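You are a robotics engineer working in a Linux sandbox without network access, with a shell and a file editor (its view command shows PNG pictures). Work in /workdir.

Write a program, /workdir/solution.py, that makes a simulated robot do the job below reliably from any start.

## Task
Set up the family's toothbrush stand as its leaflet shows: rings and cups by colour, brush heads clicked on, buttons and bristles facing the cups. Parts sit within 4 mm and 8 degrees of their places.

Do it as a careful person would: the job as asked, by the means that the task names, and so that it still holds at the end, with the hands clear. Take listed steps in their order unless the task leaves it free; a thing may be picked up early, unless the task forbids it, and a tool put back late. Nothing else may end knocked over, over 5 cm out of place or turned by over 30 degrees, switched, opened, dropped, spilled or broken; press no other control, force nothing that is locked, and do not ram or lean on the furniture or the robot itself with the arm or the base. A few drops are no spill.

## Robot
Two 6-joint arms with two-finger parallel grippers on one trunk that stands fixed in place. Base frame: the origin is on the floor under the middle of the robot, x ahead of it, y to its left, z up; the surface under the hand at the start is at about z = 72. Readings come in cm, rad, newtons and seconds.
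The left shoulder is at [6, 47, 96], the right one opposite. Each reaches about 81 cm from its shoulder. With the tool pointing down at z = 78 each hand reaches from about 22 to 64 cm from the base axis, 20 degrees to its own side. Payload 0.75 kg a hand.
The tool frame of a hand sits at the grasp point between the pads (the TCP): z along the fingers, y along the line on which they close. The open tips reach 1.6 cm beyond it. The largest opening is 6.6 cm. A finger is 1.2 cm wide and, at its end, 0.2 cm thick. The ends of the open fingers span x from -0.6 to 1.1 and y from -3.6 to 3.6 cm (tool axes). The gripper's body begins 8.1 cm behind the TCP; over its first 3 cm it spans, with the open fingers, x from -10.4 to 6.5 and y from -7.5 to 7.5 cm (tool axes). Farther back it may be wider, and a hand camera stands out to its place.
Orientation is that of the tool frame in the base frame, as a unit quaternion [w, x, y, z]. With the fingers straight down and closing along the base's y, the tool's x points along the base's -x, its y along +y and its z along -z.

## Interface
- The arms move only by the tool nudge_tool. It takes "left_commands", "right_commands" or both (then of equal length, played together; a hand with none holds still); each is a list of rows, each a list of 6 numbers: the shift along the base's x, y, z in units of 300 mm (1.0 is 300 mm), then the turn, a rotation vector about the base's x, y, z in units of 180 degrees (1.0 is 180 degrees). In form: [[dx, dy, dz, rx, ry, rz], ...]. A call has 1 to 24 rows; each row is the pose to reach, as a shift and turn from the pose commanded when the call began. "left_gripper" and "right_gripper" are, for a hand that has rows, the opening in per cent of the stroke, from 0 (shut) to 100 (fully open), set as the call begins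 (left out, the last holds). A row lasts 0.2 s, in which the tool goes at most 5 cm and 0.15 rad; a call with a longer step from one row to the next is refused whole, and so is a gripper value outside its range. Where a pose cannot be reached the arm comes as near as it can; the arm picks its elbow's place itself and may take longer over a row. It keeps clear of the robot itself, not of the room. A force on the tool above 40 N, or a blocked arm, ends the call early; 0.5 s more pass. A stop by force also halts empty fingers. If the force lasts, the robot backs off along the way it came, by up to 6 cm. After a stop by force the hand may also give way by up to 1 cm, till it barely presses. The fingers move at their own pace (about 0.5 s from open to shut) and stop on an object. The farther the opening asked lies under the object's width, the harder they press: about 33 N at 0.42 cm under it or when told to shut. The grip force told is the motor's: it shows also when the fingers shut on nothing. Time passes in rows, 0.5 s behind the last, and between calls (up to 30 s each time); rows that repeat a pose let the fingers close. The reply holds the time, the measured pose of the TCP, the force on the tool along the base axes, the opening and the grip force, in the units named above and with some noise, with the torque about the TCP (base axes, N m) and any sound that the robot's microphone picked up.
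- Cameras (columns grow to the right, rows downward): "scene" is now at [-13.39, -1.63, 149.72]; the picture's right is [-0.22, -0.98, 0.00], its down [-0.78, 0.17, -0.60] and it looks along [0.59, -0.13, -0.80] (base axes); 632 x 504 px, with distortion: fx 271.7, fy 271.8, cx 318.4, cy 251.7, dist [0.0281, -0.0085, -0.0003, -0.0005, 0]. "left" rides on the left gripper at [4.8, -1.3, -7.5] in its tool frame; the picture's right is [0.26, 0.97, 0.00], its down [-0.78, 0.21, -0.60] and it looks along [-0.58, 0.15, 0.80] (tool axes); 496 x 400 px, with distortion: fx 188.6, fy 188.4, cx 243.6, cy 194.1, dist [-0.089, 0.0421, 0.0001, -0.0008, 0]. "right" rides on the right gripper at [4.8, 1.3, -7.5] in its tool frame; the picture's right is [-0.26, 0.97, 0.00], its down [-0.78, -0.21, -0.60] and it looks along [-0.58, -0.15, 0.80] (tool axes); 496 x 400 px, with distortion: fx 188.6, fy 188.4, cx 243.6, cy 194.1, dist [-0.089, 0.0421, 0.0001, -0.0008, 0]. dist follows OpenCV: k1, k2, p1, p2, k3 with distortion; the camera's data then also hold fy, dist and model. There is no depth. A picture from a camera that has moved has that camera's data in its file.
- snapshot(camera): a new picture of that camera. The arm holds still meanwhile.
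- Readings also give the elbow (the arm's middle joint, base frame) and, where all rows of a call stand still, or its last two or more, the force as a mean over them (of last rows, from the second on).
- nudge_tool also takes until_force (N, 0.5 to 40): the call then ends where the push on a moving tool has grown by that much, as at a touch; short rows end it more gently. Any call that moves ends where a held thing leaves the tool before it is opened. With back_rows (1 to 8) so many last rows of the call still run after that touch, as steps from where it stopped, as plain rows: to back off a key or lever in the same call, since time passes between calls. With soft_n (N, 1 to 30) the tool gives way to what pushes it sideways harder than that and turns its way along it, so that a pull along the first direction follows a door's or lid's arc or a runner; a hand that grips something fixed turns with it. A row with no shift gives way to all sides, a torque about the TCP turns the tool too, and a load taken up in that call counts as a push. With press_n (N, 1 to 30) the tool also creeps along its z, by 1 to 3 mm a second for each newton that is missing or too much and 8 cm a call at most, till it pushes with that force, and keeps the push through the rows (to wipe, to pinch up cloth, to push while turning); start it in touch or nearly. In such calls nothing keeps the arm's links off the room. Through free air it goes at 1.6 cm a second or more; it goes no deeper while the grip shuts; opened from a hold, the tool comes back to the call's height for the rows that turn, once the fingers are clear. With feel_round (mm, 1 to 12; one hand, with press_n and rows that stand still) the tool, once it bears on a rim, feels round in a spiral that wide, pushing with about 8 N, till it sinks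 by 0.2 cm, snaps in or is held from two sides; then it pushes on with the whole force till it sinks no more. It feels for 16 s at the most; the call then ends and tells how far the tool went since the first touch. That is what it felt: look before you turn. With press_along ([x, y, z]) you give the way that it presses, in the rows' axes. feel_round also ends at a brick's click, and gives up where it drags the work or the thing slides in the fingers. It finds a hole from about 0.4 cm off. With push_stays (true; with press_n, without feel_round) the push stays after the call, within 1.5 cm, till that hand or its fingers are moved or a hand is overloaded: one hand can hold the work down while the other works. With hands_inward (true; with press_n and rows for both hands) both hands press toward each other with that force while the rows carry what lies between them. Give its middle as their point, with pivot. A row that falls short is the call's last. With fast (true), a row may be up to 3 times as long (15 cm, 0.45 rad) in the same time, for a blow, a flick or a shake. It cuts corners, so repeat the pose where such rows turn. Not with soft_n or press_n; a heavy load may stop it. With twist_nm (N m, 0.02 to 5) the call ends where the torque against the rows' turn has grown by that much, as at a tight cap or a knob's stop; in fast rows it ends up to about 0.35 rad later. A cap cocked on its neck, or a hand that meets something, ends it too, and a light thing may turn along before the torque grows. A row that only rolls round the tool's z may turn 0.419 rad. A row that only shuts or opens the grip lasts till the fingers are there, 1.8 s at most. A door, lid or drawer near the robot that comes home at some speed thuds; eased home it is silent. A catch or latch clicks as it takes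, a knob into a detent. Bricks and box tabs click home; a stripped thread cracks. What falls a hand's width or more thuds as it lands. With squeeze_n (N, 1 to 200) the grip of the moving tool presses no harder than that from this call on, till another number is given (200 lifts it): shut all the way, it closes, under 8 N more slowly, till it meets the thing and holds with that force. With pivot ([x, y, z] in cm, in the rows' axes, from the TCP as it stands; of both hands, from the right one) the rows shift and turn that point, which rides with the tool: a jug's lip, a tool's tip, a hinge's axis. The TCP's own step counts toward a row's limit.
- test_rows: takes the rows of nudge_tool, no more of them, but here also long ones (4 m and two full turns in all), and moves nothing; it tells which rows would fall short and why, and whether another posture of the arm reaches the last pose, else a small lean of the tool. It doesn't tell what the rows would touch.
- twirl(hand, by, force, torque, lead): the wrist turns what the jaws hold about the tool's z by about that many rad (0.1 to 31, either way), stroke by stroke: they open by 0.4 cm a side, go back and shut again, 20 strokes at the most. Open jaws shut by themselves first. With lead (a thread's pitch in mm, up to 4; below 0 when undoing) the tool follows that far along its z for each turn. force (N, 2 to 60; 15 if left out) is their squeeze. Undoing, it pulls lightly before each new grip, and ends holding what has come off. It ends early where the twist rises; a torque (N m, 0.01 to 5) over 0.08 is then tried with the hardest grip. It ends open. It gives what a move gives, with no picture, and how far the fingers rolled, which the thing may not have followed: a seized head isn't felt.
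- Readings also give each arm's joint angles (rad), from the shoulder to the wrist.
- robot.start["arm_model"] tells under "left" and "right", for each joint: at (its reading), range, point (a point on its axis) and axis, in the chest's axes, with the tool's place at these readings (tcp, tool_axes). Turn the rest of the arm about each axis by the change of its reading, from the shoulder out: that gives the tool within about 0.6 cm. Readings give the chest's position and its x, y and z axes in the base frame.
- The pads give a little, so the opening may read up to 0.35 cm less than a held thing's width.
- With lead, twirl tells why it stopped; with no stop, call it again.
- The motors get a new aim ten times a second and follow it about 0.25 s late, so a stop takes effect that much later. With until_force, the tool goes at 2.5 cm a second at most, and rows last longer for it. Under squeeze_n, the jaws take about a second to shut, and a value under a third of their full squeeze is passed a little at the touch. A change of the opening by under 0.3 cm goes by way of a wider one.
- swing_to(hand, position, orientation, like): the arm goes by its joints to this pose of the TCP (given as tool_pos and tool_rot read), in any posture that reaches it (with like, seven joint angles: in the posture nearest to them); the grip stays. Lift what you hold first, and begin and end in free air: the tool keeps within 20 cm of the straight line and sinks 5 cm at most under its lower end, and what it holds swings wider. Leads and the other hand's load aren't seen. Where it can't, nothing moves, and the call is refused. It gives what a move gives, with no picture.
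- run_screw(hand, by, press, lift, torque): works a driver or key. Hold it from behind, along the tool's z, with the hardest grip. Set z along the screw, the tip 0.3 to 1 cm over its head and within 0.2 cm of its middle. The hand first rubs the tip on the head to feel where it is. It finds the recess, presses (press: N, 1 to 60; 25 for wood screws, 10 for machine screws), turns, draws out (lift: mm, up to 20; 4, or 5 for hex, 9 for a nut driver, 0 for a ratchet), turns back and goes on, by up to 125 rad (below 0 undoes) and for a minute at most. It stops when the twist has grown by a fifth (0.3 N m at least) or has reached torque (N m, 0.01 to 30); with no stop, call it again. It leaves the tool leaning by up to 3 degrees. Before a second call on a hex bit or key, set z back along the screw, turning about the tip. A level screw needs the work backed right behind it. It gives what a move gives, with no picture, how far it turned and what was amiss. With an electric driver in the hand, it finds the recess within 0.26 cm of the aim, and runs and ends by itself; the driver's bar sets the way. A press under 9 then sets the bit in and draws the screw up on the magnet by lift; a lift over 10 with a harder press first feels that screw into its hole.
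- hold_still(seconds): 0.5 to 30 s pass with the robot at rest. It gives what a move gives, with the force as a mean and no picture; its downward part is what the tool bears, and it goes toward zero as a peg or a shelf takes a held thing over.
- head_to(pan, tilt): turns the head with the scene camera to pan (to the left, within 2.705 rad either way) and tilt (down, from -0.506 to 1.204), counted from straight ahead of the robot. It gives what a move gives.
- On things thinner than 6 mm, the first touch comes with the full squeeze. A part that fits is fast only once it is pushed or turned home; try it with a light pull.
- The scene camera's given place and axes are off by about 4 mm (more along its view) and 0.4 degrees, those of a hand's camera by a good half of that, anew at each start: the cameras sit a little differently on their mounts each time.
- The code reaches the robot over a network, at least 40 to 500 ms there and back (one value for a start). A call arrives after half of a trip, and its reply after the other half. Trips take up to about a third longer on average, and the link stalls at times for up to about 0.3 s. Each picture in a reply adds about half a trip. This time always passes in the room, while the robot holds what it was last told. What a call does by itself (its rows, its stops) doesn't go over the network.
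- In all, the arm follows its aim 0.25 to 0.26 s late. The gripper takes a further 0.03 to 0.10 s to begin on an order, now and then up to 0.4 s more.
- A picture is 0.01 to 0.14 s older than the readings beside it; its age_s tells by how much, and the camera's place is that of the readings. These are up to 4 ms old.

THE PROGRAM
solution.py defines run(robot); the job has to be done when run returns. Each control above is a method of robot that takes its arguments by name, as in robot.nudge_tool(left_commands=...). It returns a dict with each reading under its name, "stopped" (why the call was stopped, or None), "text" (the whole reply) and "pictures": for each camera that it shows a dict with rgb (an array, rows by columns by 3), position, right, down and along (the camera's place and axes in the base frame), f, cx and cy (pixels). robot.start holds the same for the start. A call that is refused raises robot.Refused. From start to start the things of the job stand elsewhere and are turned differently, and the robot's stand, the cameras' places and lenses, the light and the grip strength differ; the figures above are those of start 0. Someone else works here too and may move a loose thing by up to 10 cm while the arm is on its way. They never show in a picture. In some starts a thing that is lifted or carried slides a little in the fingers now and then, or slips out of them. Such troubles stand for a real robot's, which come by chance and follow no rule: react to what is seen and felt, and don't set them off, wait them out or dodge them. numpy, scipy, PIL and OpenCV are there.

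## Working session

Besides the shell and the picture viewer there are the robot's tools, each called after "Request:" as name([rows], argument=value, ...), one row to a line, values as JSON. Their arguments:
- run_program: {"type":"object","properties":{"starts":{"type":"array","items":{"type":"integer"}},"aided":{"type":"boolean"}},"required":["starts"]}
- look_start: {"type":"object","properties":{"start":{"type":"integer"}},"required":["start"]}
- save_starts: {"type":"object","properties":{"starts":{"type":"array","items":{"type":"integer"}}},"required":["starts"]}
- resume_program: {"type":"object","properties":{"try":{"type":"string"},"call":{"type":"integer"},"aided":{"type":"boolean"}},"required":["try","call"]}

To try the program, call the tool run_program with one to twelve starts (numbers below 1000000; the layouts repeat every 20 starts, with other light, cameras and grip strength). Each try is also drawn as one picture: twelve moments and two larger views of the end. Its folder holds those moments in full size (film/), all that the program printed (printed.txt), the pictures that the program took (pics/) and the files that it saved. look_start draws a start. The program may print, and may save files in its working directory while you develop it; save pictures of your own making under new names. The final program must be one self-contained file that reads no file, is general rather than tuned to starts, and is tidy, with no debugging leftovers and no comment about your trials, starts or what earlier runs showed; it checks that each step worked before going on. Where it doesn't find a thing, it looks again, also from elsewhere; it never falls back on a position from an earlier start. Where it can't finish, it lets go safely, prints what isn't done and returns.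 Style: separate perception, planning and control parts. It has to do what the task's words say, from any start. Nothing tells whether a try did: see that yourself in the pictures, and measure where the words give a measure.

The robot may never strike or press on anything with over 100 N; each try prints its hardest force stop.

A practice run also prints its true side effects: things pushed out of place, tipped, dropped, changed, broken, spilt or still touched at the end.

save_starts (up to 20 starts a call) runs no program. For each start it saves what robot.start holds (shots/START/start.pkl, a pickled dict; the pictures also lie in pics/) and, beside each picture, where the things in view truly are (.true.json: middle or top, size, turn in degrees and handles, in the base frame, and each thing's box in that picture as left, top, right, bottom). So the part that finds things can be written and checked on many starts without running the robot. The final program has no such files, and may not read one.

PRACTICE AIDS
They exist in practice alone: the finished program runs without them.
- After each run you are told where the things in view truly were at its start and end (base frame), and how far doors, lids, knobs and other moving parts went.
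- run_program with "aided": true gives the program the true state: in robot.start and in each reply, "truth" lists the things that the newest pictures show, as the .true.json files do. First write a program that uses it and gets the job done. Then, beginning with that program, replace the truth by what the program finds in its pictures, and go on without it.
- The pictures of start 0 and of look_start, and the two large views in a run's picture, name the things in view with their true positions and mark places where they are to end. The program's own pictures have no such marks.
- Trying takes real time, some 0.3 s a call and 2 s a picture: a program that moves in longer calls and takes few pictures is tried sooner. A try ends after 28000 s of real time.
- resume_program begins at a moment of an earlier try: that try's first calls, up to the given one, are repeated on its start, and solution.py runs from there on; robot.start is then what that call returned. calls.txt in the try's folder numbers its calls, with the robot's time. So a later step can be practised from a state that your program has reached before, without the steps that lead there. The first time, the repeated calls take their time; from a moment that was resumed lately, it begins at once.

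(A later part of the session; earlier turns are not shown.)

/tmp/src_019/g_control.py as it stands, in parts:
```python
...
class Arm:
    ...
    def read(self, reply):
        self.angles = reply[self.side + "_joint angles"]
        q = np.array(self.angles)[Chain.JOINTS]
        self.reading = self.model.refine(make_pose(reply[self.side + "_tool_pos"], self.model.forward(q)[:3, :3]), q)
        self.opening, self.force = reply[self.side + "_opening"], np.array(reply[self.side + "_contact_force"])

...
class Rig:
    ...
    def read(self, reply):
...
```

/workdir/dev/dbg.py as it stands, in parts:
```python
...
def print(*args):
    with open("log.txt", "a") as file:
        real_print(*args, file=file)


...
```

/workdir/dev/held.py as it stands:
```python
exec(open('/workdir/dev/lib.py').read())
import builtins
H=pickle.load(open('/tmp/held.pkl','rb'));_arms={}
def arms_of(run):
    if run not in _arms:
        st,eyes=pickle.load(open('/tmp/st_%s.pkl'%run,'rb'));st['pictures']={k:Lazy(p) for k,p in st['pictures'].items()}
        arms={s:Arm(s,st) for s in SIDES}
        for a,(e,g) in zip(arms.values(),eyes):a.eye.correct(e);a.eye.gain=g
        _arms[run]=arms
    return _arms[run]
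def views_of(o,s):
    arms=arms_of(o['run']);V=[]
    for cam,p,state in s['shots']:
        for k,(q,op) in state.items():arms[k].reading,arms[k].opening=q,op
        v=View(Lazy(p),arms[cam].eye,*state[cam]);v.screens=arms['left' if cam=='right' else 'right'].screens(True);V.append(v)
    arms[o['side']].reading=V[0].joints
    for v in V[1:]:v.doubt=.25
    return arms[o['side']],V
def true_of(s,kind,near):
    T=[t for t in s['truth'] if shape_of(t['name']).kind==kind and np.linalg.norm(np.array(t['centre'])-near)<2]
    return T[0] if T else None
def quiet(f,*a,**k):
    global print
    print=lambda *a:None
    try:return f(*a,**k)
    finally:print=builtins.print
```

```bash
cd /workdir && cat src/a_head.py src/bb_shapes.py
```

```text
"""Sets up the family toothbrush stand: handles, name rings, brush heads, toothpaste, cups.

Lengths are in cm and angles in rad.  A pose is a 4 x 4 matrix in the base frame.
"""
import copy
import itertools
from collections import Counter, namedtuple
from functools import cache, cached_property

import cv2
import numpy as np
from scipy.spatial import ConvexHull
from scipy.spatial.distance import cdist
from scipy.spatial.transform import Rotation



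# ======================================================================================
# The shapes of the parts and of the gripper
# ======================================================================================

def circle(centre, radius, count=36):
    """Points of a level circle, and their tangents."""
    angle = (np.arange(count) + 0.5) * 2 * np.pi / count
    spoke = np.c_[np.cos(angle), np.sin(angle), np.zeros(count)]
    return centre + radius * spoke, np.cross(UP, spoke)


def line(a, b, count):
    a, b = np.array(a, float), np.array(b, float)
    share = (np.arange(count)[:, None] + 0.5) / count
    return a + (b - a) * share, np.tile(unit(b - a), (count, 1))


def join(curves):
    return tuple(np.vstack(part) for part in zip(*curves))


class Shape:
    """A stack of oval sections along z, with its foot at the origin and its front toward +x.

    A section is (z, radius) or (z, half depth, half width, forward offset).  rims are the
    circles (z, radius) and seams the straight lines that show as edges besides the outline.
    plain is the range of z in which the shape is smooth and of one colour.
    """

    def __init__(self, kind, sections, rims=(), seams=(), bore=None, step=0.25, plain=(0, 99), mark=None):
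        self.kind, self.bore, self.plain, self.mark = kind, bore, plain, mark
        self.sections = np.array([s if len(s) == 4 else (s[0], s[1], s[1], 0) for s in sections], float)
        self.height = self.sections[-1, 0]
        self.radius = (self.sections[:, 1:3].max(axis=1) + np.abs(self.sections[:, 3])).max()
        self.middle = UP * self.height / 2
        self.extent = np.hypot(self.radius, self.height / 2)
        rows, slopes = [], []
        for low, high in zip(self.sections, self.sections[1:]):
            if high[0] - low[0] > 0.3 and low[0] < plain[1]:
                count = max(3, int((high[0] - low[0]) / step))
                rows += [low + (high - low) * (i + 0.7) / (count + 0.4) for i in range(count)]
                slopes += [(high - low) / (high[0] - low[0])] * count
        self.rows, self.slopes = np.array(rows), np.array(slopes)
        self.creases = join([circle(UP * z, r, int(16 + 14 * r)) for z, r in rims] + [line(*s) for s in seams])
        self.cloud = self.skin(np.linspace(0, self.height, int(self.height / 0.6) + 2), int(4 + 7 * self.radius))

    def section_at(self, z):
        return [np.interp(z, self.sections[:, 0], self.sections[:, i]) for i in (1, 2, 3)]

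    def skin(self, heights, count):
        angle = np.arange(count) * 2 * np.pi / count
        depth, width, offset = (v[:, None] for v in self.section_at(np.asarray(heights)))
        x, y = offset + depth * np.cos(angle), width * np.sin(angle)
        return np.stack([x, y, np.asarray(heights)[:, None] + 0 * x], -1).reshape(-1, 3)

    def distance(self, points):
        """About how far points lie outside the shape, taken as filled."""
        z = points[..., 2]
        best = np.inf
        for level in (z, z - 0.8):
            level = np.clip(level, 0, self.height)
            depth, width, offset = self.section_at(level)
            x, y = points[..., 0] - offset, points[..., 1]
            side = np.hypot(x, y) * (1 - 1 / np.maximum(np.hypot(x / depth, y / width), 1e-6))
            side = np.where(side > 0, np.minimum(side, np.hypot(x, np.maximum(np.abs(y) - width, 0))), side)
            gap = np.abs(z - level)
            best = np.minimum(best, np.where(gap > 0, np.hypot(np.maximum(side, 0), gap), side))
        return best

    def contains(self, points, hollow, skin=0.04):
        z = points[..., 2]
        depth, width, offset = self.section_at(z)
        x, y = points[..., 0] - offset, points[..., 1]
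        solid = (z > skin) & (z < self.height - skin) & (np.hypot(x / (depth - skin), y / (width - skin)) < 1)
        if hollow and self.bore:
            solid &= np.hypot(x, y) > np.interp(z, *zip(*self.bore)) + skin * (z > self.bore[0][0])
        return solid

    def hides(self, points, eye):
        """Which of the points the shape hides from the eye; both in the shape's frame."""
        way = unit(eye - points)
        reach = 2 * self.extent * np.linspace(0.1, 1, 40) ** 2
        own = np.linalg.norm(points - self.middle, axis=1).max() < self.extent + 0.1
        if not own:
            level = np.maximum((way[:, :2] ** 2).sum(axis=1), 1e-6)
            nearest = np.clip(-(points[:, :2] * way[:, :2]).sum(axis=1) / level, 0, None)
            reach = nearest[:, None] + np.linspace(-1, 1, 15) * self.radius / np.sqrt(level)[:, None]
            reach = np.clip(reach, 0.15, np.linalg.norm(eye - points, axis=1)[:, None])
        return self.contains(points[:, None] + way[:, None] * np.atleast_2d(reach)[..., None], own).any(axis=1)

    def outline(self, eye):
        """Where the sight lines from the eye graze the shape: points and tangents."""
        z, depth, width, offset = self.rows.T
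        _, d_depth, d_width, d_offset = self.slopes.T
        angle = np.linspace(0, 2 * np.pi, 49)[:, None]
        cos, sin, rise = np.cos(angle), np.sin(angle), eye[2] - z
        facing = (width * cos * (eye[0] - offset - depth * cos - (d_offset + d_depth * cos) * rise)
                  + depth * sin * (eye[1] - width * sin - d_width * sin * rise))
        k, i = np.nonzero(facing[:-1] * facing[1:] < 0)
        at = (k + facing[k, i] / (facing[k, i] - facing[k + 1, i])) * 2 * np.pi / 48
        cos, sin = np.cos(at), np.sin(at)
        points = np.c_[offset[i] + depth[i] * cos, width[i] * sin, z[i]]
        return points, unit(np.c_[d_offset[i] + d_depth[i] * cos, d_width[i] * sin, np.ones(len(i))])

    def edges(self, eye):
        points, tangents = join([self.outline(eye), self.creases])
        seen = ~self.hides(points, eye)
        return points[seen], tangents[seen]


class Mark:
    """Patches of another colour that tell a part's front.

    Patches and what may hide them are studs that point forward (back, front, y, z, radius).  tone rates
    pixels from 0 to 1 as being of the mark, within a window (half width, half height, distance from the axis).
    """

    def __init__(self, patches, others, window, tone):
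        self.studs = np.array(patches + others, np.float32)
        self.patches, self.window, self.tone = len(patches), window, tone
        self.middle = UP * self.studs[:self.patches, 3].mean()

    def seen(self, eye, points):
        """Whether the sight lines through the points first meet a patch; all in the part's frame."""
        back, front, y, z, radius = (self.studs - np.r_[eye[0], eye, 0]).astype(np.float32).T[..., None, None]
        dx, dy, dz = np.moveaxis(points - eye + 1e-6, -1, 0).astype(np.float32)
        square = dy * dy + dz * dz
        nearest = (y * dy + z * dz) / square
        depth = nearest ** 2 - (y * y + z * z - radius ** 2) / square
        half = np.sqrt(np.maximum(depth, 0))
        enter = np.maximum(nearest - half, np.minimum(back / dx, front / dx))
        enter[(depth < 0) | (enter > np.minimum(nearest + half, np.maximum(back / dx, front / dx)))] = np.inf
        return enter[:self.patches].min(axis=0) < enter[self.patches:].min(axis=0)


def darkness(rgb):
    light = rgb.sum(axis=-1)
    return 2.2 - 2.8 * light / np.percentile(light + 1, 80, axis=0)


def blueness(rgb):
    blue = (rgb[..., 2] - rgb[..., 0]) / (rgb[..., 0] + 100)
    return 1.8 * blue / max(np.percentile(blue, 96), 0.05) - 0.15


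class Stand:
    """The stand, with its origin at the mouth of the middle socket and the cups' wells toward -x."""

    PLACES = (12.35, 5.15, -5.15, -12.35)
    SOCKET_FLOOR, DECK, WELL_FLOOR, TRAY, TABLE = -1.7, -1.0, -1.6, -2.3, -3.2
    FRONT, LABELS, WELLS, STEP, BACK, HALF_WIDTH = -11.3, -10.0, -6.4, -2.9, 2.8, 16.0
    middle = np.array([-3.0, 0, 0])

    def __init__(self):
        curves = [circle((0, 0, 0), 1.77)]
        for y in self.PLACES:
            curves += [circle((0, y, 0), 1.57), circle((0, y, 0), 1.96), circle((self.WELLS, y, self.DECK), 2.5)]
            corners = [(self.LABELS + 0.6 * a, y + 2.2 * b, self.DECK) for a, b in ((1, 1), (1, -1), (-1, -1), (-1, 1))]
            curves += [line(a, b, 8) for a, b in zip(corners, corners[1:] + corners)]
        self.creases = join(curves)

    def top(self, points, margin=0.0):
        x, inside = points[..., 0], np.abs(points[..., 1]) < self.HALF_WIDTH + margin
        inside &= (x > self.FRONT - margin) & (x < self.BACK + margin)
        return np.where(inside, np.where(x > self.STEP - margin, 0, self.DECK), -np.inf)

    def edges(self, eye):
        return self.creases


COLOURS = ("blue", "pink", "green", "yellow")
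STAND = Stand()
SHOULDER, NECK_TOP, CLICK, CAP = 11.8, 12.7, 0.9, 2.5
BUTTON = Mark([(1.15, 1.28, -0.02, 8.3, 0.5)], [(-1.1, 1.1, 0, 8.3, 1.2)], (0.95, 1.0, 0.8), darkness)
BRISTLES = Mark([(0.2, 1.04, y, z, 0.15) for y in (-0.3, 0, 0.3) for z in (6.2, 6.9)],
                [(0.2, 1.04, y, 6.55, 0.15) for y in (-0.3, 0, 0.3)] + [(0.2, 1.04, y, z, 0.15) for y in (-0.15, 0.15) for z in (5.85, 7.25)]
                + [(-0.3, 0.2, 0, z, 0.6) for z in (5.95, 6.5, 7)], (1.7, 1.5, 0), blueness)
HANDLE = Shape("handle", [(0, 1.27), (8, 1.27), (10.4, 1.245), (SHOULDER - 0.1, 1.19), (SHOULDER, 1.15), (SHOULDER + 0.01, 0.69),
                          (NECK_TOP - 0.1, 0.69), (NECK_TOP, 0.55), (NECK_TOP + 0.01, 0.18), (14.4, 0.18)],
               rims=[(0.03, 1.26), (SHOULDER - 0.03, 1.19), (SHOULDER + 0.02, 0.69), (NECK_TOP - 0.03, 0.63)], mark=BUTTON)
RING = Shape("ring", [(0, 1.16), (0.9, 1.16)], rims=[(0.02, 1.15), (0.88, 1.15), (0.8, 0.72)],
             bore=[(0, 0.72), (0.8, 0.72), (0.9, 0.82)], step=0.2)
HEAD = Shape("head", [(0, 0.69), (1.85, 0.69), (3, 0.54), (4.1, 0.33), (5.3, 0.29), (5.5, 0.8, 0.6, 0.5), (7.3, 0.8, 0.6, 0.5),
                      (7.6, 0.25)], rims=[(0.02, 0.68)], step=0.2, plain=(0, 5.3), mark=BRISTLES)
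TUBE = Shape("tube", [(0, 1.5), (CAP, 1.5), (4, 1.42, 1.56, 0), (8, 0.92, 1.9, 0), (12.7, 0.1, 2.25, 0)],
             rims=[(0.02, 1.49), (CAP, 1.5)], seams=[((0, -2.1, 12.7), (0, 2.1, 12.7), 16)], step=0.35, plain=(CAP, 12.7))
CUP = Shape("cup", [(0, 2.25), (7.8, 2.9)], rims=[(0.02, 2.24), (7.77, 2.9), (7.8, 2.72)],
            bore=[(0.3, -1), (0.31, 2.1), (7.8, 2.72)], step=0.3)


class Hand:
    """The gripper at a pose, as convex pieces."""

    FINGER = [[(x, y, 1.55) for x in (-0.12, 0.87) for y in (0, 0.15)]
              + [(1.45, 0, -1.2), (-0.65, 0, -1.2), (2.05, 0.35, -4.1), (1.95, 2.35, -3.9), (-1.6, 0.5, -6.1), (-1.6, 2.5, -6.1)],
              [(x, y, z) for x, z in ((2, -4), (2.5, -4.5), (2.7, -5.1), (2.5, -5.7), (2, -6.1), (-1, -6)) for y in (0.45, 2.5)],
              [(x, y, z) for x in (-1.5, 2) for y in (0.6, 2.65) for z in (-6, -8.5)]]
    PAD = [(x, y, z) for x in (-0.6, 0.9) for y in (0, 0.25) for z in (1.55, -1.2)]
    BODY = [((-3.2, 2.7), (-7.5, 7.5), (-8.1, -12)), ((-3.5, 3.5), (-4, 4), (-12, -16)),
            ((-12.4, -3), (-2.5, 2.5), (-9, -15)), ((2.7, 6.5), (-3, 3), (-7.3, -10.5))]

    def __init__(self, tool, opening):
        self.tool, self.back = tool, inverse(tool)
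        self.planes, self.firsts, corners = self.pieces(round(opening, 1))
        self.corners, self.opening = apply(tool, corners), opening

    def balls(self):
        """Balls (x, y, z, radius) that cover the hand."""
        balls = [(0.3, side * (self.opening / 2 + y), z, r) for side in (-1, 1) for y, z, r in ((0.3, 0, 1.6), (1, -3, 2.3), (1.5, -6.5, 3))]
        balls = np.array(balls + [(0, y, -10, 4.3) for y in (-5, 0, 5)] + [(4.6, 0, -9, 3.9), (-6, 0, -12, 4.5), (-10, 0, -12, 4.5), (0, 0, -15, 4.5)])
        return np.c_[apply(self.tool, balls[:, :3]), balls[:, 3]]

    @classmethod
    def fingers(cls, opening, more=()):
        return [(np.array(piece) + [0, opening / 2, 0]) * [1, side, 1] for piece in cls.FINGER + list(more) for side in (-1, 1)]

    @classmethod
    @cache
    def pieces(cls, opening):
        pieces = cls.fingers(opening, [cls.PAD]) + [np.array(list(itertools.product(*box))) for box in cls.BODY]
        planes = [np.unique(ConvexHull(piece).equations.round(4), axis=0) for piece in pieces]
        return np.vstack(planes), np.cumsum([0] + [len(p) for p in planes[:-1]]), np.vstack(pieces)

    def heights(self, points):
        return apply(self.back, points) @ self.planes[:, :3].T + self.planes[:, 3]

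    def distance(self, points):
        return np.maximum.reduceat(self.heights(points), self.firsts, axis=1).min(axis=1)

    def hides(self, points, eye):
        a, b = self.heights(points) - 0.08, self.heights(eye[None]) - 0.08
        cut = a / (a - b + 1e-9)
        enter = np.maximum.reduceat(np.where(a > 0, np.where(b > 0, 2, cut), 0), self.firsts, axis=1)
        leave = np.minimum.reduceat(np.where((b > 0) & (a <= 0), cut, 1), self.firsts, axis=1)
        return (enter < leave).any(axis=1)


class Balls:
    """Something bulky, such as an arm, as balls (x, y, z, radius)."""

    def __init__(self, balls):
        self.centres, self.radii = balls[:, :3], balls[:, 3]

    def hides(self, points, eye):
        way, offsets = points - eye, self.centres - eye
        share = np.clip(way @ offsets.T / (way ** 2).sum(axis=1)[:, None], 0, 1)
        return (np.linalg.norm(share[..., None] * way[:, None] - offsets, axis=-1) < self.radii).any(axis=1)


# ======================================================================================
# What is known of the table
# ======================================================================================

class Part:
    """A thing of the job.  Its pose is None while it isn't found; place is its index on the stand.

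    It is seated once it was seen to sit in its place, studied if its front was seen from close by before
    it was put there, and faint if a mere glance can't tell that it is there.  misses are the tool poses
    at which the fingers failed to get hold of it.
    """

    def __init__(self, shape, colour, pose=None, place=None):
        self.shape, self.colour, self.pose, self.place = shape, colour, pose, place
        self.seated = self.clicked = self.studied = self.faint = False
        self.misses = []

    def __str__(self):
        return self.shape.kind if self.colour == "pale" else f"{self.colour} {self.shape.kind}"

    @property
    def middle(self):
        return apply(self.pose, self.shape.middle)

    @property
    def cloud(self):
        return apply(self.pose, self.shape.cloud)

    def distance(self, points):
        return self.shape.distance(apply(inverse(self.pose), points))

    def hides(self, points, eye):
        back = inverse(self.pose)
        return self.shape.hides(apply(back, points), apply(back, eye))


class World:
    """The stand, the tray, the parts, and points on everything else that stands about."""

    def __init__(self):
        self.stand = self.tray = self.tray_size = None
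        self.clutter = self.pins = np.zeros((0, 3))
        self.parts = ([Part(HANDLE, "pale") for _ in COLOURS] + [Part(RING, c, place=i) for i, c in enumerate(COLOURS)]
                      + [Part(HEAD, "pale") for _ in COLOURS] + [Part(TUBE, "orange", place=0)]
                      + [Part(CUP, c, place=i) for i, c in enumerate(COLOURS)])

    def known(self, *but):
        return [part for part in self.parts if part.pose is not None and part not in but]

    def seated(self, shape, place):
        return next((p for p in self.parts if p.shape is shape and p.seated and p.place == place), None)

    def assign(self, part, place):
        for other in self.parts:
            if other.shape is part.shape and other.place == place:
                other.place = None
        part.place = place

    def bearer(self, part):
        """The handle that a ring or a head goes on."""
        return self.seated(HANDLE, part.place) if part.shape in (RING, HEAD) else None

    def has_place(self, shape, place):
        """Whether all that has to be on a place before this shape is there."""
        return place is not None and all(self.seated(below, place) for below in {RING: [HANDLE], HEAD: [HANDLE, RING]}.get(shape, []))

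    def stack(self, part):
        """A part and the seated parts that make one brush with it, from the bottom up."""
        shapes = (HANDLE, RING, HEAD) if part.shape in (HANDLE, RING, HEAD) else (part.shape,)
        return list(filter(None, (part if shape is part.shape else self.seated(shape, part.place) for shape in shapes)))

    def on_stand(self, points, margin=0.0):
        return np.isfinite(STAND.top(apply(inverse(self.stand), points), margin))

    def inside_tray(self, points):
        """How far within the tray's edge the points lie."""
        return (self.tray_size - np.abs(apply(inverse(self.tray), points)[..., :2])).min(axis=-1)

    def tray_edge(self):
        """Balls (x, y, z, radius) along the tray's edge."""
        corners = np.c_[(self.tray_size - 0.2) * [(1, 1), (-1, 1), (-1, -1), (1, -1), (1, 1)], np.full(5, -0.3)]
        points = apply(self.tray, join([line(a, b, 100) for a, b in itertools.pairwise(corners)])[0])
        return np.c_[points, np.full(len(points), 0.28)]

    def ground(self, points, margin=0.0):
        """The height of the table, the tray or the stand under the points."""
        below = np.where(self.inside_tray(points) > -margin, STAND.TRAY, STAND.TABLE)
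        return self.stand[2, 3] + np.maximum(below, STAND.top(apply(inverse(self.stand), points), margin))

    def hides(self, points, eye):
        """Points in a socket or a well are out of sight."""
        return points[:, 2] < self.stand[2, 3] + STAND.top(apply(inverse(self.stand), points)) - 0.25

    def goal(self, part, place=None, bearer=None):
        """Where a part comes to rest, by the pose of what bears it: its handle or else the stand."""
        place = part.place if place is None else place
        if part.shape in (RING, HEAD):
            handle = self.seated(HANDLE, place).pose if bearer is None else bearer
            level = SHOULDER if part.shape is RING else NECK_TOP + CLICK * (not part.clicked)
            return upright(apply(handle, UP * level), yaw_of(self.stand) + np.pi)
        y = STAND.PLACES[place]
        foot = {HANDLE: (0, y, STAND.SOCKET_FLOOR), TUBE: (0, 0, STAND.SOCKET_FLOOR), CUP: (STAND.WELLS, y, STAND.WELL_FLOOR)}
        return (self.stand if bearer is None else bearer) @ upright(foot[part.shape], np.pi)
```

```bash
cd /workdir && cat src/b_geometry.py && sed -n 1,227p src/c_camera.py
```

```text
# ======================================================================================
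# Geometry and kinematics
# ======================================================================================

UP = np.array([0.0, 0.0, 1.0])
SIDES = ("left", "right")
STROKE = 6.6
rad = np.radians


class Trouble(Exception):
    """A step did not go as planned."""


class Doubt(Trouble):
    """Things may not be where they are thought to be."""


def unit(v):
    return v / np.maximum(np.linalg.norm(v, axis=-1, keepdims=True), 1e-12)


def wrap(angle):
    return (angle + np.pi) % (2 * np.pi) - np.pi


def rotation(vector):
    return cv2.Rodrigues(np.asarray(vector, float))[0]


def rotation_vector(matrix):
    return Rotation.from_matrix(matrix).as_rotvec()


def make_pose(position=(0, 0, 0), turn=None):
    pose = np.eye(4)
    pose[:3, 3] = position
    if turn is not None:
        pose[:3, :3] = turn
    return pose


def upright(position, yaw=0.0):
    return make_pose(position, rotation(UP * yaw))


def inverse(pose):
    return make_pose(-pose[:3, :3].T @ pose[:3, 3], pose[:3, :3].T)


def apply(pose, points):
    return np.asarray(points) @ pose[:3, :3].T + pose[:3, 3]


def shifted(pose, shift):
    pose = pose.copy()
    pose[..., :3, 3] += shift
    return pose


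def twist(six):
    return make_pose(six[:3], rotation(six[3:]))


def difference(goal, pose):
    """Shift and turn, in the base's axes, that take pose to goal."""
    return np.r_[goal[:3, 3] - pose[:3, 3], rotation_vector(goal[:3, :3] @ pose[:3, :3].T)]


def between(a, b, share):
    step = difference(b, a) * share
    return make_pose(a[:3, 3] + step[:3], rotation(step[3:]) @ a[:3, :3])


def yaw_of(pose):
    return np.arctan2(pose[1, 0] - pose[0, 1], pose[0, 0] + pose[1, 1])


def lean_of(pose):
    return np.arccos(np.clip(pose[2, 2], -1, 1))


def hand_turn(heading, tilt, roll=0.0):
    """Tool axes with the fingers tilted from straight down toward a compass heading."""
    return rotation(UP * heading) @ rotation([0, -tilt, 0]) @ np.diag([-1.0, 1.0, -1.0]) @ rotation(UP * roll)


class Chain:
    """Kinematics of one arm: three joints to a spherical wrist."""

    JOINTS = [0, 1, 3, 4, 5, 6]

    def __init__(self, model, chest):
        self.at = np.array(model["at"])[self.JOINTS]
        self.limits = np.array(model["range"])[self.JOINTS]
        self.points = apply(chest, np.array(model["point"])[self.JOINTS])
        self.axes = unit(np.array(model["axis"])[self.JOINTS]) @ chest[:3, :3].T
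        axes = Rotation.from_matrix(np.array(model["tool_axes"]).T).as_matrix()
        self.tool = chest @ make_pose(model["tcp"], axes)
        self.tool, self.points, self.axes = self.frames(np.zeros(6))
        self.at = np.zeros(6)

    @property
    def shoulder(self):
        return self.points[1]

    def moved(self, shift):
        chain = copy.copy(self)
        chain.tool, chain.points = shifted(self.tool, shift), self.points + shift
        return chain

    def frames(self, q):
        """The tool's pose, and a point on and the direction of each joint's axis."""
        turn, shift = np.eye(3), np.zeros(3)
        points, axes = np.empty((6, 3)), np.empty((6, 3))
        for i in range(6):
            points[i], axes[i] = turn @ self.points[i] + shift, turn @ self.axes[i]
            step = rotation(axes[i] * (q[i] - self.at[i]))
            turn, shift = step @ turn, step @ (shift - points[i]) + points[i]
        return make_pose(shift, turn) @ self.tool, points, axes

    def forward(self, q):
        return self.frames(q)[0]

    def jacobian(self, q, point):
        _, points, axes = self.frames(q)
        return np.vstack([np.cross(axes, point - points).T, axes.T])

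    def solve(self, poses):
        """Joint angles for tool poses, with the elbow up and the wrist bent down; NaN out of reach."""
        upper, fore = self.points[2] - self.shoulder, self.points[4] - self.points[2]
        a, b, lead = np.linalg.norm(upper), np.linalg.norm(fore), np.arctan2(upper[0], upper[2])
        wrist = poses[..., :3, :] @ (inverse(self.tool) @ np.r_[self.points[4], 1]) - self.shoulder
        span = np.linalg.norm(wrist, axis=-1)
        span = np.where((span > 12) & (span < a + b - 0.01), span, np.nan)
        heading = np.arctan2(wrist[..., 1], wrist[..., 0])
        bend = np.arccos((span ** 2 - a * a - b * b) / (2 * a * b))
        pitch = np.arccos(wrist[..., 2] / span) - np.arctan2(b * np.sin(bend), a + b * np.cos(bend))
        cos, sin = np.cos(heading)[..., None], np.sin(heading)[..., None]
        x, y = cos * poses[..., 0, :] + sin * poses[..., 1, :], cos * poses[..., 1, :] - sin * poses[..., 0, :]
        cos, sin = np.cos(pitch + bend)[..., None], np.sin(pitch + bend)[..., None]
        x, z = cos * x - sin * poses[..., 2, :], sin * x + cos * poses[..., 2, :]
        q = [heading, pitch - lead, bend + lead, np.arctan2(y[..., 2], x[..., 2]),
             np.arccos(np.clip(z[..., 2], -1, 1)), np.arctan2(z[..., 1], -z[..., 0])]
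        return np.stack(q, -1) * np.sign(self.axes.sum(axis=1))

    def leeway(self, q):
        """How far joint angles are from the nearest limit."""
        return np.minimum(q - self.limits[:, 0], self.limits[:, 1] - q).min(axis=-1)

    def strain(self, q):
        """How near joint angles come to a stretched arm, a straight wrist or a limit; infinite if too near."""
        upper = self.points[2] - self.shoulder
        room = np.stack([q[..., 2] - np.arctan2(upper[0], upper[2]) - 0.25, q[..., 4] - 0.2, 2.0 - np.abs(q[..., 3]),
                         self.leeway(q) - 0.1], -1)
        cost = (np.maximum(1 - room / 0.45, 0) ** 2).sum(axis=-1) * 3 + 0.15 * q[..., 3] ** 2
        return np.where((room > 0).all(axis=-1), cost, np.inf)

    def refine(self, pose, q):
        """The exact joint angles for a pose that lies close to the one of q."""
        for _ in range(8):
            now = self.forward(q)
            error = difference(pose, now)
            if np.abs(error).max() < 1e-5:
                break
            jacobian = self.jacobian(q, now[:3, 3])
            jacobian[3:] *= 20
            error[3:] *= 20
            q = q + np.linalg.solve(jacobian.T @ jacobian + 1e-2 * np.eye(6), jacobian.T @ error)
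        return q


# ======================================================================================
# Perception: cameras and their calibration
# ======================================================================================

TINTS = ("unseen",) + COLOURS + ("orange", "wood", "pale", "mat", "other")


def sample(image, pixels, method=cv2.INTER_LINEAR):
    grid = np.asarray(pixels, np.float32)
    flat = grid.reshape(-1, 2)
    padded = np.zeros((len(flat) // 512 + 1, 512, 2), np.float32)
    padded.reshape(-1, 2)[:len(flat)] = flat
    values = cv2.remap(image, padded, None, method, borderMode=cv2.BORDER_REPLICATE)
    return values.reshape(padded.size // 2, -1)[:len(flat)].reshape(grid.shape[:-1] + image.shape[2:])


def given_pose(picture):
    axes = np.array([picture["right"], picture["down"], picture["along"]], float).T
    return make_pose(picture["position"], Rotation.from_matrix(axes).as_matrix())


class Eye:
    """A camera and the errors of its given pose: its seat and, on an arm, the joints' zeros and the base's place."""

    def __init__(self, picture, model=None, tool=None):
        self.model, self.gain = model, np.ones(3)
        self.mount = inverse(tool) @ given_pose(picture) if model else None
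        self.spread = np.repeat([0.15, 0.004, 0.04, 0.04, 0.4] if model else [0.4, 0.007], 3)
        self.correct(np.zeros(len(self.spread)))

    def correct(self, errors):
        self.errors, self.zeros = errors, errors[6:12]
        self.chain = self.model.moved(errors[12:]) if self.model else None
        self.seat = self.mount @ twist(errors[:6]) if self.model else None


class View:
    """One picture, with its lens model and its corrected pose."""

    def __init__(self, picture, eye, joints=None, opening=None):
        self.rgb = np.ascontiguousarray(picture["rgb"], np.uint8)
        self.eye, self.opening, self.given = eye, opening, given_pose(picture)
        self.focal = picture["f"]
        self.matrix = np.array([[picture["f"], 0, picture["cx"]],
                                [0, picture.get("fy", picture["f"]), picture["cy"]], [0, 0, 1.0]])
        self.distortion = np.array(picture.get("dist", np.zeros(5)), float)
        self.joints = eye.model.refine(self.given @ inverse(eye.mount), joints) if eye.model else None
        self.features, self.screens = None, []
        self.doubt = 0.03 if eye.chain else 0.15
        self.update()

    def update(self):
        eye = self.eye
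        if eye.chain:
            self.tool = eye.chain.forward(self.joints + eye.zeros)
            self.pose = self.tool @ eye.seat
        else:
            self.pose = self.given @ twist(eye.errors)
        self.position = self.pose[:3, 3]

    def moved(self, shift, doubt):
        view = copy.copy(self)
        view.pose, view.position, view.doubt = shifted(self.pose, shift), self.position + shift, doubt
        return view

    def sensitivity(self):
        """How the camera shifts and turns with each of its eye's errors."""
        seat = np.kron(np.eye(2), self.pose[:3, :3])
        if not self.eye.chain:
            return seat
        return np.hstack([seat, self.eye.chain.jacobian(self.joints + self.eye.zeros, self.position), np.eye(6, 3)])

    def project(self, points):
        """Pixels of points; those behind or far beside the camera land outside the picture."""
        local = (np.asarray(points) - self.position) @ self.pose[:3, :3]
        depth = np.maximum(local[..., 2], 1e-3)
        x, y = np.clip(local[..., 0] / depth, -3, 3), np.clip(local[..., 1] / depth, -3, 3)
        k1, k2, p1, p2, k3 = self.distortion
        r2 = x * x + y * y
        near = np.minimum(r2, 3.5)
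        gain = 1 + near * (k1 + near * (k2 + near * k3))
        u = x * gain + 2 * p1 * x * y + p2 * (r2 + 2 * x * x)
        v = y * gain + p1 * (r2 + 2 * y * y) + 2 * p2 * x * y
        return np.stack([self.matrix[0, 0] * u + self.matrix[0, 2], self.matrix[1, 1] * v + self.matrix[1, 2]], -1)

    def local_rays(self, pixels):
        pixels = np.asarray(pixels, float).reshape(-1, 1, 2)
        flat = cv2.undistortPointsIter(pixels, self.matrix, self.distortion, None, None, (3, 25, 1e-8))
        return unit(np.c_[flat.reshape(-1, 2), np.ones(len(pixels))])

    def rays(self, pixels):
        return self.local_rays(pixels) @ self.pose[:3, :3].T

    def on_level(self, pixels, z):
        rays = self.rays(pixels)
        return self.position + rays * ((z - self.position[2]) / np.minimum(rays[:, 2:], -1e-3))

    def shows(self, pixels):
        """Which pixels lie in the picture and clear of the camera's own fingers."""
        height, width = self.rgb.shape[:2]
        u, v = np.rint(pixels[..., 0]).astype(int), np.rint(pixels[..., 1]).astype(int)
        inside = (u >= 2) & (v >= 2) & (u < width - 2) & (v < height - 2)
        return inside & ~self.blocked[np.clip(v, 0, height - 1), np.clip(u, 0, width - 1)]

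    def sees(self, points, screens=()):
        seen = self.shows(self.project(points))
        for screen in self.screens + list(screens):
            if seen.any():
                seen[seen] = ~screen.hides(points[seen], self.position)
        return seen

    @cached_property
    def balanced(self):
        return self.rgb * self.eye.gain.astype(np.float32)

    @cached_property
    def tints(self):
        """For each pixel, its index in TINTS."""
        smooth = cv2.GaussianBlur(self.balanced, (0, 0), 0.6)
        hue, saturation, value = cv2.split(cv2.cvtColor(smooth / 255, cv2.COLOR_RGB2HSV))
        warm = smooth[..., 0] > 0.95 * smooth[..., 2]
        rules = {"unseen": self.blocked | (value < 0.13),
                 "blue": (hue > 195) & (hue < 240) & (saturation > 0.26),
                 "pink": ((hue > 305) | (hue < 10)) & (saturation > 0.2),
                 "green": (hue > 90) & (hue < 170) & (saturation > 0.22),
                 "yellow": (hue < 68) & ((hue > 39) & (saturation > 0.4) | (hue > 34) & (saturation > 0.72)),
                 "orange": (hue < 32) & (saturation > 0.62),
                 "wood": (hue > 18) & (hue < 50) & (saturation > np.where(value > 0.72, 0.17, 0.27)),
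                 "pale": (saturation < 0.27) & (value > 0.36) & (warm | (value > 0.66)),
                 "mat": (saturation < 0.18) & (value > 0.28) & ~warm,
                 "other": np.ones_like(warm)}
        tints = np.select([rules[name] for name in TINTS], range(len(TINTS))).astype(np.uint8)
        tints[[0, -1]] = tints[:, [0, -1]] = 0
        return tints

    def tints_at(self, points):
        return sample(self.tints, self.project(points), cv2.INTER_NEAREST)

    @cached_property
    def blocked(self):
        mask = np.zeros(self.rgb.shape[:2], np.uint8)
        if self.eye.chain:
            for corners in Hand.fingers(self.opening):
                wires = [np.linspace(a, b, 8) for a, b in itertools.combinations(corners, 2)]
                local = apply(inverse(self.eye.seat), np.vstack(wires))
                local = local[local[:, 2] > 0.3 * np.linalg.norm(local, axis=1)]
                if len(local) > 2:
                    hull = cv2.convexHull((local[:, :2] / local[:, 2:]).astype(np.float32))[:, 0]
                    rim = np.linspace(hull, np.roll(hull, -1, axis=0), 6, axis=1).reshape(-1, 2)
                    pixels = self.project(apply(self.pose, np.c_[rim, np.ones(len(rim))]))
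                    cv2.fillPoly(mask, [np.rint(pixels).astype(np.int32)], 1)
        return cv2.dilate(mask, np.ones((5, 5))) > 0

    @cached_property
    def gradients(self):
        smooth = cv2.GaussianBlur(self.rgb.astype(np.float32), (0, 0), 0.5)
        return [cv2.Scharr(smooth, cv2.CV_32F, dx, 1 - dx, scale=1 / 32) for dx in (1, 0)]


class Calibration:
    """Finds the eyes' errors from features that several pictures share."""

    def __init__(self, eyes):
        self.eyes = list(eyes)
        self.views, self.pairs = [], []
        self.sift = cv2.SIFT_create(nfeatures=900, contrastThreshold=0.012)

    def add(self, view, partners=None):
        gray = cv2.cvtColor(view.rgb, cv2.COLOR_RGB2GRAY)
        mask = cv2.erode((~view.blocked).astype(np.uint8), np.ones((9, 9))) if view.eye.chain else None
        keys, words = self.sift.detectAndCompute(gray, mask)
        if words is None or len(keys) < 10:
            return
        rays = view.local_rays(np.array([k.pt for k in keys]) - 0.25)
        noise = np.maximum(1.0, np.array([k.size for k in keys]) / 4) * 0.3 / view.focal * np.sqrt(rays[:, 2] ** 3)
        view.features = rays, np.sqrt(words / words.sum(axis=1, keepdims=True)), noise
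        alike = sorted(self.views, key=lambda v: -v.pose[:3, 2] @ view.pose[:3, 2]
                       + np.linalg.norm(v.position - view.position) / 60)
        for other in alike[:partners]:
            if np.linalg.norm(other.position - view.position) > 2.5:
                self.match(view, other)
        self.views.append(view)

    def match(self, a, b):
        likeness = a.features[1] @ b.features[1].T
        rows, best = np.arange(len(likeness)), likeness.argmax(axis=1)
        mutual = likeness.argmax(axis=0)[best] == rows
        first = 1.0001 - likeness[rows, best]
        likeness[rows, best] = 0
        good = mutual & (first < 0.6 * (1.0001 - likeness.max(axis=1)))
        i, j = rows[good], best[good]
        if len(i) >= 12:
            self.pairs.append((a, b, a.features[0][i], b.features[0][j], np.hypot(a.features[2][i], b.features[2][j])))

    def solve(self, slack=60.0):
        """Makes matched rays meet; slack is the first tolerance, in units of the features' noise."""
        ends = np.cumsum([len(e.errors) for e in self.eyes])
        part = {e: slice(end - len(e.errors), end) for e, end in zip(self.eyes, ends)}
        prior = np.concatenate([e.spread for e in self.eyes]) ** -2.0
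        for step in range(int(np.log(slack) / np.log(1.3)) + 6):
            scale = max(1.5, slack / 1.3 ** step)
            errors = np.concatenate([e.errors for e in self.eyes])
            hessian, gradient, agreeing = np.diag(prior), prior * errors, dict.fromkeys(self.eyes, 0)
            moves = {v: v.sensitivity() for v in self.views}
            for a, b, rays_a, rays_b, noise in self.pairs:
                ra, rb, base = rays_a @ a.pose[:3, :3].T, rays_b @ b.pose[:3, :3].T, b.position - a.position
                normal_a, normal_b, cross = np.cross(base, ra), np.cross(rb, base), np.cross(ra, rb)
                norm = np.sqrt((normal_a ** 2 + normal_b ** 2).sum(axis=1) / 2 + 0.01 * base @ base) * noise
                miss = cross @ base / norm
                rows = np.zeros((len(miss), len(errors)))
                along = cross - np.outer(cross @ base, base) / (base @ base)
                rows[:, part[a.eye]] += np.c_[-along, np.cross(ra, normal_b)] @ moves[a]
                rows[:, part[b.eye]] += np.c_[along, np.cross(rb, normal_a)] @ moves[b]
                rows /= norm[:, None]
                weight = 0.3 / (1 + (miss / scale) ** 2) ** 2 / max(1.0, scale / 4) ** 2
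                hessian += rows.T @ (rows * weight[:, None])
                gradient += rows.T @ (miss * weight)
                for eye in {a.eye, b.eye}:
                    agreeing[eye] += int((np.abs(miss) < 2).sum())
            errors -= np.linalg.solve(hessian, gradient)
            for eye in self.eyes:
                eye.correct(errors[part[eye]].copy())
            for view in self.views:
                view.update()
        return agreeing
```

```bash
cd /workdir && cat dev/t94.py && cat dev/t83.py && cat dev/t98.py && cat dev/dbg.py
```

```text
exec(open('/workdir/dev/held.py').read())
R=[]
for o in H:
    w=o['world'];part=w.parts[o['part']]
    if part.shape is not HEAD:continue
    last=o['in_hand'];out=[]
    for s in o['steps'][:5]:
        arm,V=views_of(o,s);part.pose=arm.tool@last;tool=arm.tool
        t=true_of(s,'head',part.middle)
        if not t:continue
        if s['hover']:goal,V=quiet(locate_goal,w,part,V)
        f=locate_held(w,part,tool,o['in_hand'],V);last=inverse(tool)@f.pose
        v=copy.copy(V[0]);v.blocked=np.zeros_like(v.blocked);v.screens=[];v.doubt=.001
        g=Fit(HEAD,f.pose,[v],freedom((.02,.08,.02),(.015,.005,.015),tool[:3,:3]),pivot=apply(f.pose,UP*1.5))
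        true=rad(t['yaw']-90)+wrap(yaw_of(w.stand));az=np.degrees(bearing_of(v,upright(f.pose[:3,3],true)))
        if abs(az)>55:break
        p,m=turn_to_mark(HEAD,g.pose,[v],(),rad(20),.32)
        out.append('%.0f(%.2f)'%(np.degrees(wrap(yaw_of(p)-true)),m));e0=np.degrees(wrap(yaw_of(f.pose)-true))
    if out:R.append((az,'%s %s prior err %.0f : '%(o['run'],o['name'],e0)+' '.join(out)))
for az,l in sorted(R):print('az %.0f'%az,l)
import pickle,numpy as np,sys
np.set_printoptions(precision=1,suppress=True,linewidth=170,floatmode='fixed')
M=pickle.load(open('/tmp/moves.pkl','rb'))
PLAY=np.array([4.3, 11.5, 8.3, 2.3, 1.9, 3.7]) / 1000
G=[M[i-1:i+4] for i in range(1,len(M)-4) if [(m['pure'],m['n']) for m in M[i:i+4]]==[(True,2)]*3+[(True,4)]]
print(len(G))
# gaps while sliding
for j in range(3):
    for sg in (1,-1):
        g=np.array([(m['qs'][-1]-m['q1']-m['sag'])[j] for s in G for m in s[1:4] if sg*(m['q1']-m['q0'])[j]>0.003])*1000
        if len(g):print('joint',j+1,sg,len(g),np.percentile(g,[10,50,90]))
g=np.array([(s[0]['qs'][-1]-s[0]['q1']-s[0]['sag']) for s in G])*1000;print('start gap mean',g.mean(0),'sd',g.std(0))
for name in ('naive','model','edge'):
    for k in (1,2,3):
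        E=[]
        for s in G:
            m,p=s[k],s[k-1];da=m['qs'][-1]-m['a0'];gap=m['a0']-m['q0']-m['sag']
            hi,lo=np.maximum(PLAY,gap),np.minimum(-PLAY,gap)
            if name=='edge' and k>1:
                d=p['q1']-p['q0'];up=(d>0.0025);dn=d<-0.0025
                hi=np.where(up,gap,np.where(dn,gap+2*PLAY,hi));lo=hi-np.where(up|dn,2*PLAY,hi-lo)
            dq=da if name=='naive' else gap+da-np.clip(gap+da,lo,hi)
            if name!='naive':dq[3:]=da[3:]
            E.append(m['J']@(m['q1']-m['q0']-dq)*10)
        E=np.array(E);print(name,k,'mean',E.mean(0),'sd',E.std(0),'lat rms %.2f'%np.sqrt((E[:,:2]**2).sum(1).mean()))
exec(open('/workdir/dev/lib.py').read())
exec([l for l in open('/workdir/dev/dbg.py').read().split('\n\n\n') if l.startswith('def angles')][0])
def world_at(run,call):
    D=pickle.load(open(run+'/dumps.pkl','rb'));k=max(i for i,d in enumerate(D) if d['call']<=call);L,arms,head,w=replay(run,k);at(L,arms,call-1)
    for p,c in zip(w.parts,D[k]['clicked']):p.clicked=c
    if '019' in run:w.tray_size=w.tray_size+.25
    return L,arms,head,w
if __name__=='__main__':
  for run,call,place in (('0',351,2),('11',383,3),('11',439,3),('14',341,0),('14',248,1),('19',407,3)):
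    L,arms,head,w=world_at('runs/019_start'+run,call);P=candidates(w,RING,place);t=time.time()
    for k in range(2):
        plan=plan_step(w,list(arms.values()),P,w.goal(P[0],place));tool=plan.part.pose@plan.pick.grasp;E=w.tray_edge()
        print(run,'inside %.2f lean %.0f'%(w.inside_tray(P[0].middle),np.degrees(lean_of(P[0].pose))),plan.part,plan.arm.side,plan.final,'%.1f'%plan.cost,angles(tool),'open %.1f edge gap %.2f'%(plan.pick.opening,(Hand(shifted(tool,-UP*.15),plan.pick.opening).distance(E[:,:3])-E[:,3]).min()),'%.0fs'%(time.time()-t))
        plan.part.misses.append(tool)


DEBUG = {}
real_print = print


def print(*args):
    with open("log.txt", "a") as file:
        real_print(*args, file=file)


def angles(T):
    return 'h%.0f t%.0f%s' % (np.degrees(np.arctan2(-T[0, 1], T[1, 1])), np.degrees(np.arccos(-T[2, 2])), 'F' if T[2, 0] > .05 else '')


def dump(job, tag):
    import pickle
    w = job.world
    DEBUG.setdefault("dumps", []).append(dict(tag=tag, call=len(DEBUG["recorder"].log), stand=w.stand, tray=w.tray, tray_size=w.tray_size, clutter=w.clutter,
        parts=[(p.pose, p.place, p.seated) for p in w.parts], clicked=[p.clicked for p in w.parts], eyes=[(e.errors, e.gain) for e in [a.eye for a in job.rig.arms] + [job.rig.head]], bias=[a.bias for a in job.rig.arms]))
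    pickle.dump(DEBUG["dumps"], open("dumps.pkl", "wb"))


def setback(job):
    DEBUG["setbacks"] = DEBUG.get("setbacks", 0) + 1
    print("   at", DEBUG["t"], len(DEBUG["recorder"].log))
    if DEBUG["setbacks"] > 8 or DEBUG["t"] > 2600:
        raise RuntimeError("dev cap")
```

```bash
cd /workdir && python3 - <<'E'
import re,glob,numpy as np
R=[]
for f in sorted(glob.glob('runs/019_start*/log.txt')):
    L=open(f).read().split('\n');last=''
    for i,l in enumerate(L):
        if not l.startswith(' '): last=l
        if 'at grasp' in l:
            v=np.array(re.findall(r'-?\d+\.\d*',l),float)
            bad=any("wasn't gripped" in x for x in L[i:i+5])
            R.append((np.linalg.norm(v),f[9:17],last[:50],v,bad,L[i+1][:50]))
R.sort(key=lambda r:-r[0])
for r in R[:28]:print('%.1f'%r[0],*r[1:])
print(len(R),np.percentile([r[0] for r in R],[50,75,90]))
print([('%.1f'%r[0],r[2]) for r in R if r[4]])
E
cat dev/sub.py
```

```text
8.8 start0/l green ring 2 right staged 7.5 h-160 t15 h-30 t15 6 [-2.1 -0.3 -8.5] True    gripped 0.01 2.32 [-5.5 -0.4 -8.6] 366
8.5 start14/ blue ring 0 left final 0.7 h-150 t25 h-30 t25 765. [-4.  -0.2 -7.5] True    gripped 0.0 2.32 [-3.   1.4 -6.3] 408
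8.3 start14/ blue ring 0 left final 0.7 h-140 t25 h-30 t25 667. [-4.2 -0.4 -7.2] True    gripped 0.03 2.32 [-4.   1.2 -7.4] 353
8.1 start11/ yellow ring 3 left final 8.6 h150 t35 h-39 t35 811 [-1.6  1.  -7.9] True    gripped 0.0 2.32 [-3.1  2.7 -6.1] 453
8.1 start11/ yellow ring 3 left final 5.8 h-150 t35 h-39 t35 92 [-1.3  1.1 -7.9] True    gripped 0.0 2.32 [-3.5  2.6 -8. ] 509
7.2 start11/ yellow ring 3 left staged 4.5 h-160 t15 h21 t15 70 [-2.1  0.3 -6.9] True    gripped 0.03 2.32 [-2.8  2.5 -6.6] 396
5.1 start11/ yellow ring 3 left final 6.3 h-150 t35 h-39 t35 11 [-0.9  1.3 -4.8] False    gripped 2.23 2.32 [-2.1  1.8 -4.3] 621
4.9 start11/ yellow ring 3 left final 6.2 h-152 t38 h-39 t35 10 [-0.5  1.4 -4.7] True    gripped 0.01 2.32 [-2.7  1.9 -3.7] 564
3.1 start11/ adjust head 0 left 0.1 by -12.8 h-57 t35 1671.8 88 [ 2.  -1.2  2.1] False    gripped 1.21 1.38 [ 0.2 -0.6  0.9] 902
2.8 start2/l orange tube 0 left final 8.4 h-30 t50 h-10 t50 136 [ 1.5 -1.6  1.7] False    gripped 3.14 3.22 [ 0.3 -0.9  0.1] 738
2.8 start5/l yellow ring 3 right final 1.9 h110 t24 h20 t25 112 [-0.6 -1.8 -2. ] False    gripped 2.21 2.32 [-0.5 -2.1 -2.3] 647
2.6 start8/l head 2 left final 6.7 h6 t50 h-40 t50 1202.8 596 [ 0.1  1.  -2.4] False    gripped 1.15 1.09 [-0.1  1.2 -2.5] 611
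2.4 start4/l orange tube 0 right staged 9.7 h-15 t25 h20 t25 23 [-0.6 -0.7 -2.2] False    gripped 2.9 3.01 [-0.5 -1.  -2.2] 1278
2.4 start8/l pink ring 1 left final 0.7 h170 t14 h-30 t35 699.9 [ 0.7 -0.5  2.2] False    gripped 2.26 2.32 [ 0.5 -0.2  2.1] 384
2.2 start14/ handle 3 right final 1.4 h73 t35 h20 t35 366.1 196 [0.8 1.2 1.7] False    gripped 2.43 2.54 [0.4 1.2 1.2] 210
2.0 start5/l orange tube 0 right staged 4.9 h-54 t36 h90 t35 17 [ 1.9  0.6 -0.2] False    gripped 2.74 2.82 [ 1.3  0.  -0.2] 994
2.0 start14/ blue ring 0 left final 1.7 h-160 t15 h-30 t15 874. [-1.3 -1.5  0.2] False    gripped 2.23 2.32 [-1.5 -1.1  0.1] 462
2.0 start11/ pink ring 1 left final 2.5 h0 t7 h-29 t15 483.7 26 [ 1.8  0.8 -0.3] False    gripped 2.3 2.32 [ 1.1  1.3 -0.6] 274
2.0 start0/l blue cup 0 right staged 1.1 h130 t35 h30 t35 2151. [ 1.8 -0.3  0.7] False    gripped 5.21 5.51 [ 1.  -0.4  0.8] 1072
2.0 start5/l green ring 2 right staged 4.2 h-0 t1 h-170 t0 863. [-0.4 -1.9 -0.2] False    gripped 2.2 2.32 [ 0.3 -1.2 -0.6] 512
1.9 start11/ adjust head 0 left 0.1 by -10.2 h-59 t35 1899.6 98 [-1.6 -0.1 -1.1] False    gripped 1.21 1.38 [-2.6 -0.4 -1.3] 1001
1.9 start0/l green ring 2 right final 2.9 h130 t35 h40 t35 859. [1.9 0.1 0.4] False    gripped 2.25 2.32 [1.5 0.3 0.4] 446
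1.9 start5/l adjust head 2 right 0.4 by -7.1 h17 t35 2075.0 112 [ 0.7 -0.2 -1.8] False    gripped 1.3 1.38 [ 0.7 -1.1 -1.9] 1143
1.9 start2/l head 3 right final 3.5 h-30 t42 h-20 t42 1197.3 65 [-0.3 -1.4 -1.3] False    gripped 1.12 1.08 [-0.2 -0.9 -1.5] 665
1.9 start8/l handle 1 left final 3.9 h12 t35 h-10 t35 64.8 41 [-1.6 -0.6  0.9] False    gripped 2.42 2.46 [-2.6 -0.7 -0.3] 52
1.9 start8/l handle 0 left final 1.6 h-70 t35 h-50 t35 327.9 15 [-1.5  1.2  0. ] False    gripped 2.47 2.54 [-1.1  1.3 -0. ] 166
1.9 start2/l head 1 left final 0.7 h-1 t35 h-20 t35 849.0 466 [-0.5  1.8  0.4] False    gripped 1.2 1.38 [-0.1  0.8  0.7] 483
1.9 start4/l adjust head 1 left 0.4 by 7.9 h-37 t35 1170.3 684 [ 1.3 -0.7 -1.2] False    gripped 1.22 1.38 [ 1.1 -0.7 -1.4] 697
183 [1.29614814 1.69704604 1.95397005]
[('8.8', 'green ring 2 right staged 7.5 h-160 t15 h-30 t15 6'), ('8.5', 'blue ring 0 left final 0.7 h-150 t25 h-30 t25 765.'), ('8.3', 'blue ring 0 left final 0.7 h-140 t25 h-30 t25 667.'), ('8.1', 'yellow ring 3 left final 8.6 h150 t35 h-39 t35 811'), ('8.1', 'yellow ring 3 left final 5.8 h-150 t35 h-39 t35 92'), ('7.2', 'yellow ring 3 left staged 4.5 h-160 t15 h21 t15 70'), ('4.9', 'yellow ring 3 left final 6.2 h-152 t38 h-39 t35 10'), ('1.8', 'pink ring 1 right final 1.9 h20 t42 h40 t42 659.9 ')]
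def sub(p,*pairs):
    p='/workdir/src/'+p;s=open(p).read()
    for a,b in pairs:
        assert s.count(a)==1,(p,a,s.count(a));s=s.replace(a,b)
    open(p,'w').write(s)
def cut(p,a,b,new):
    p='/workdir/src/'+p;s=open(p).read();i=s.index(a);j=s.index(b,i) if b else len(s)
    open(p,'w').write(s[:i]+new+s[j:])
```

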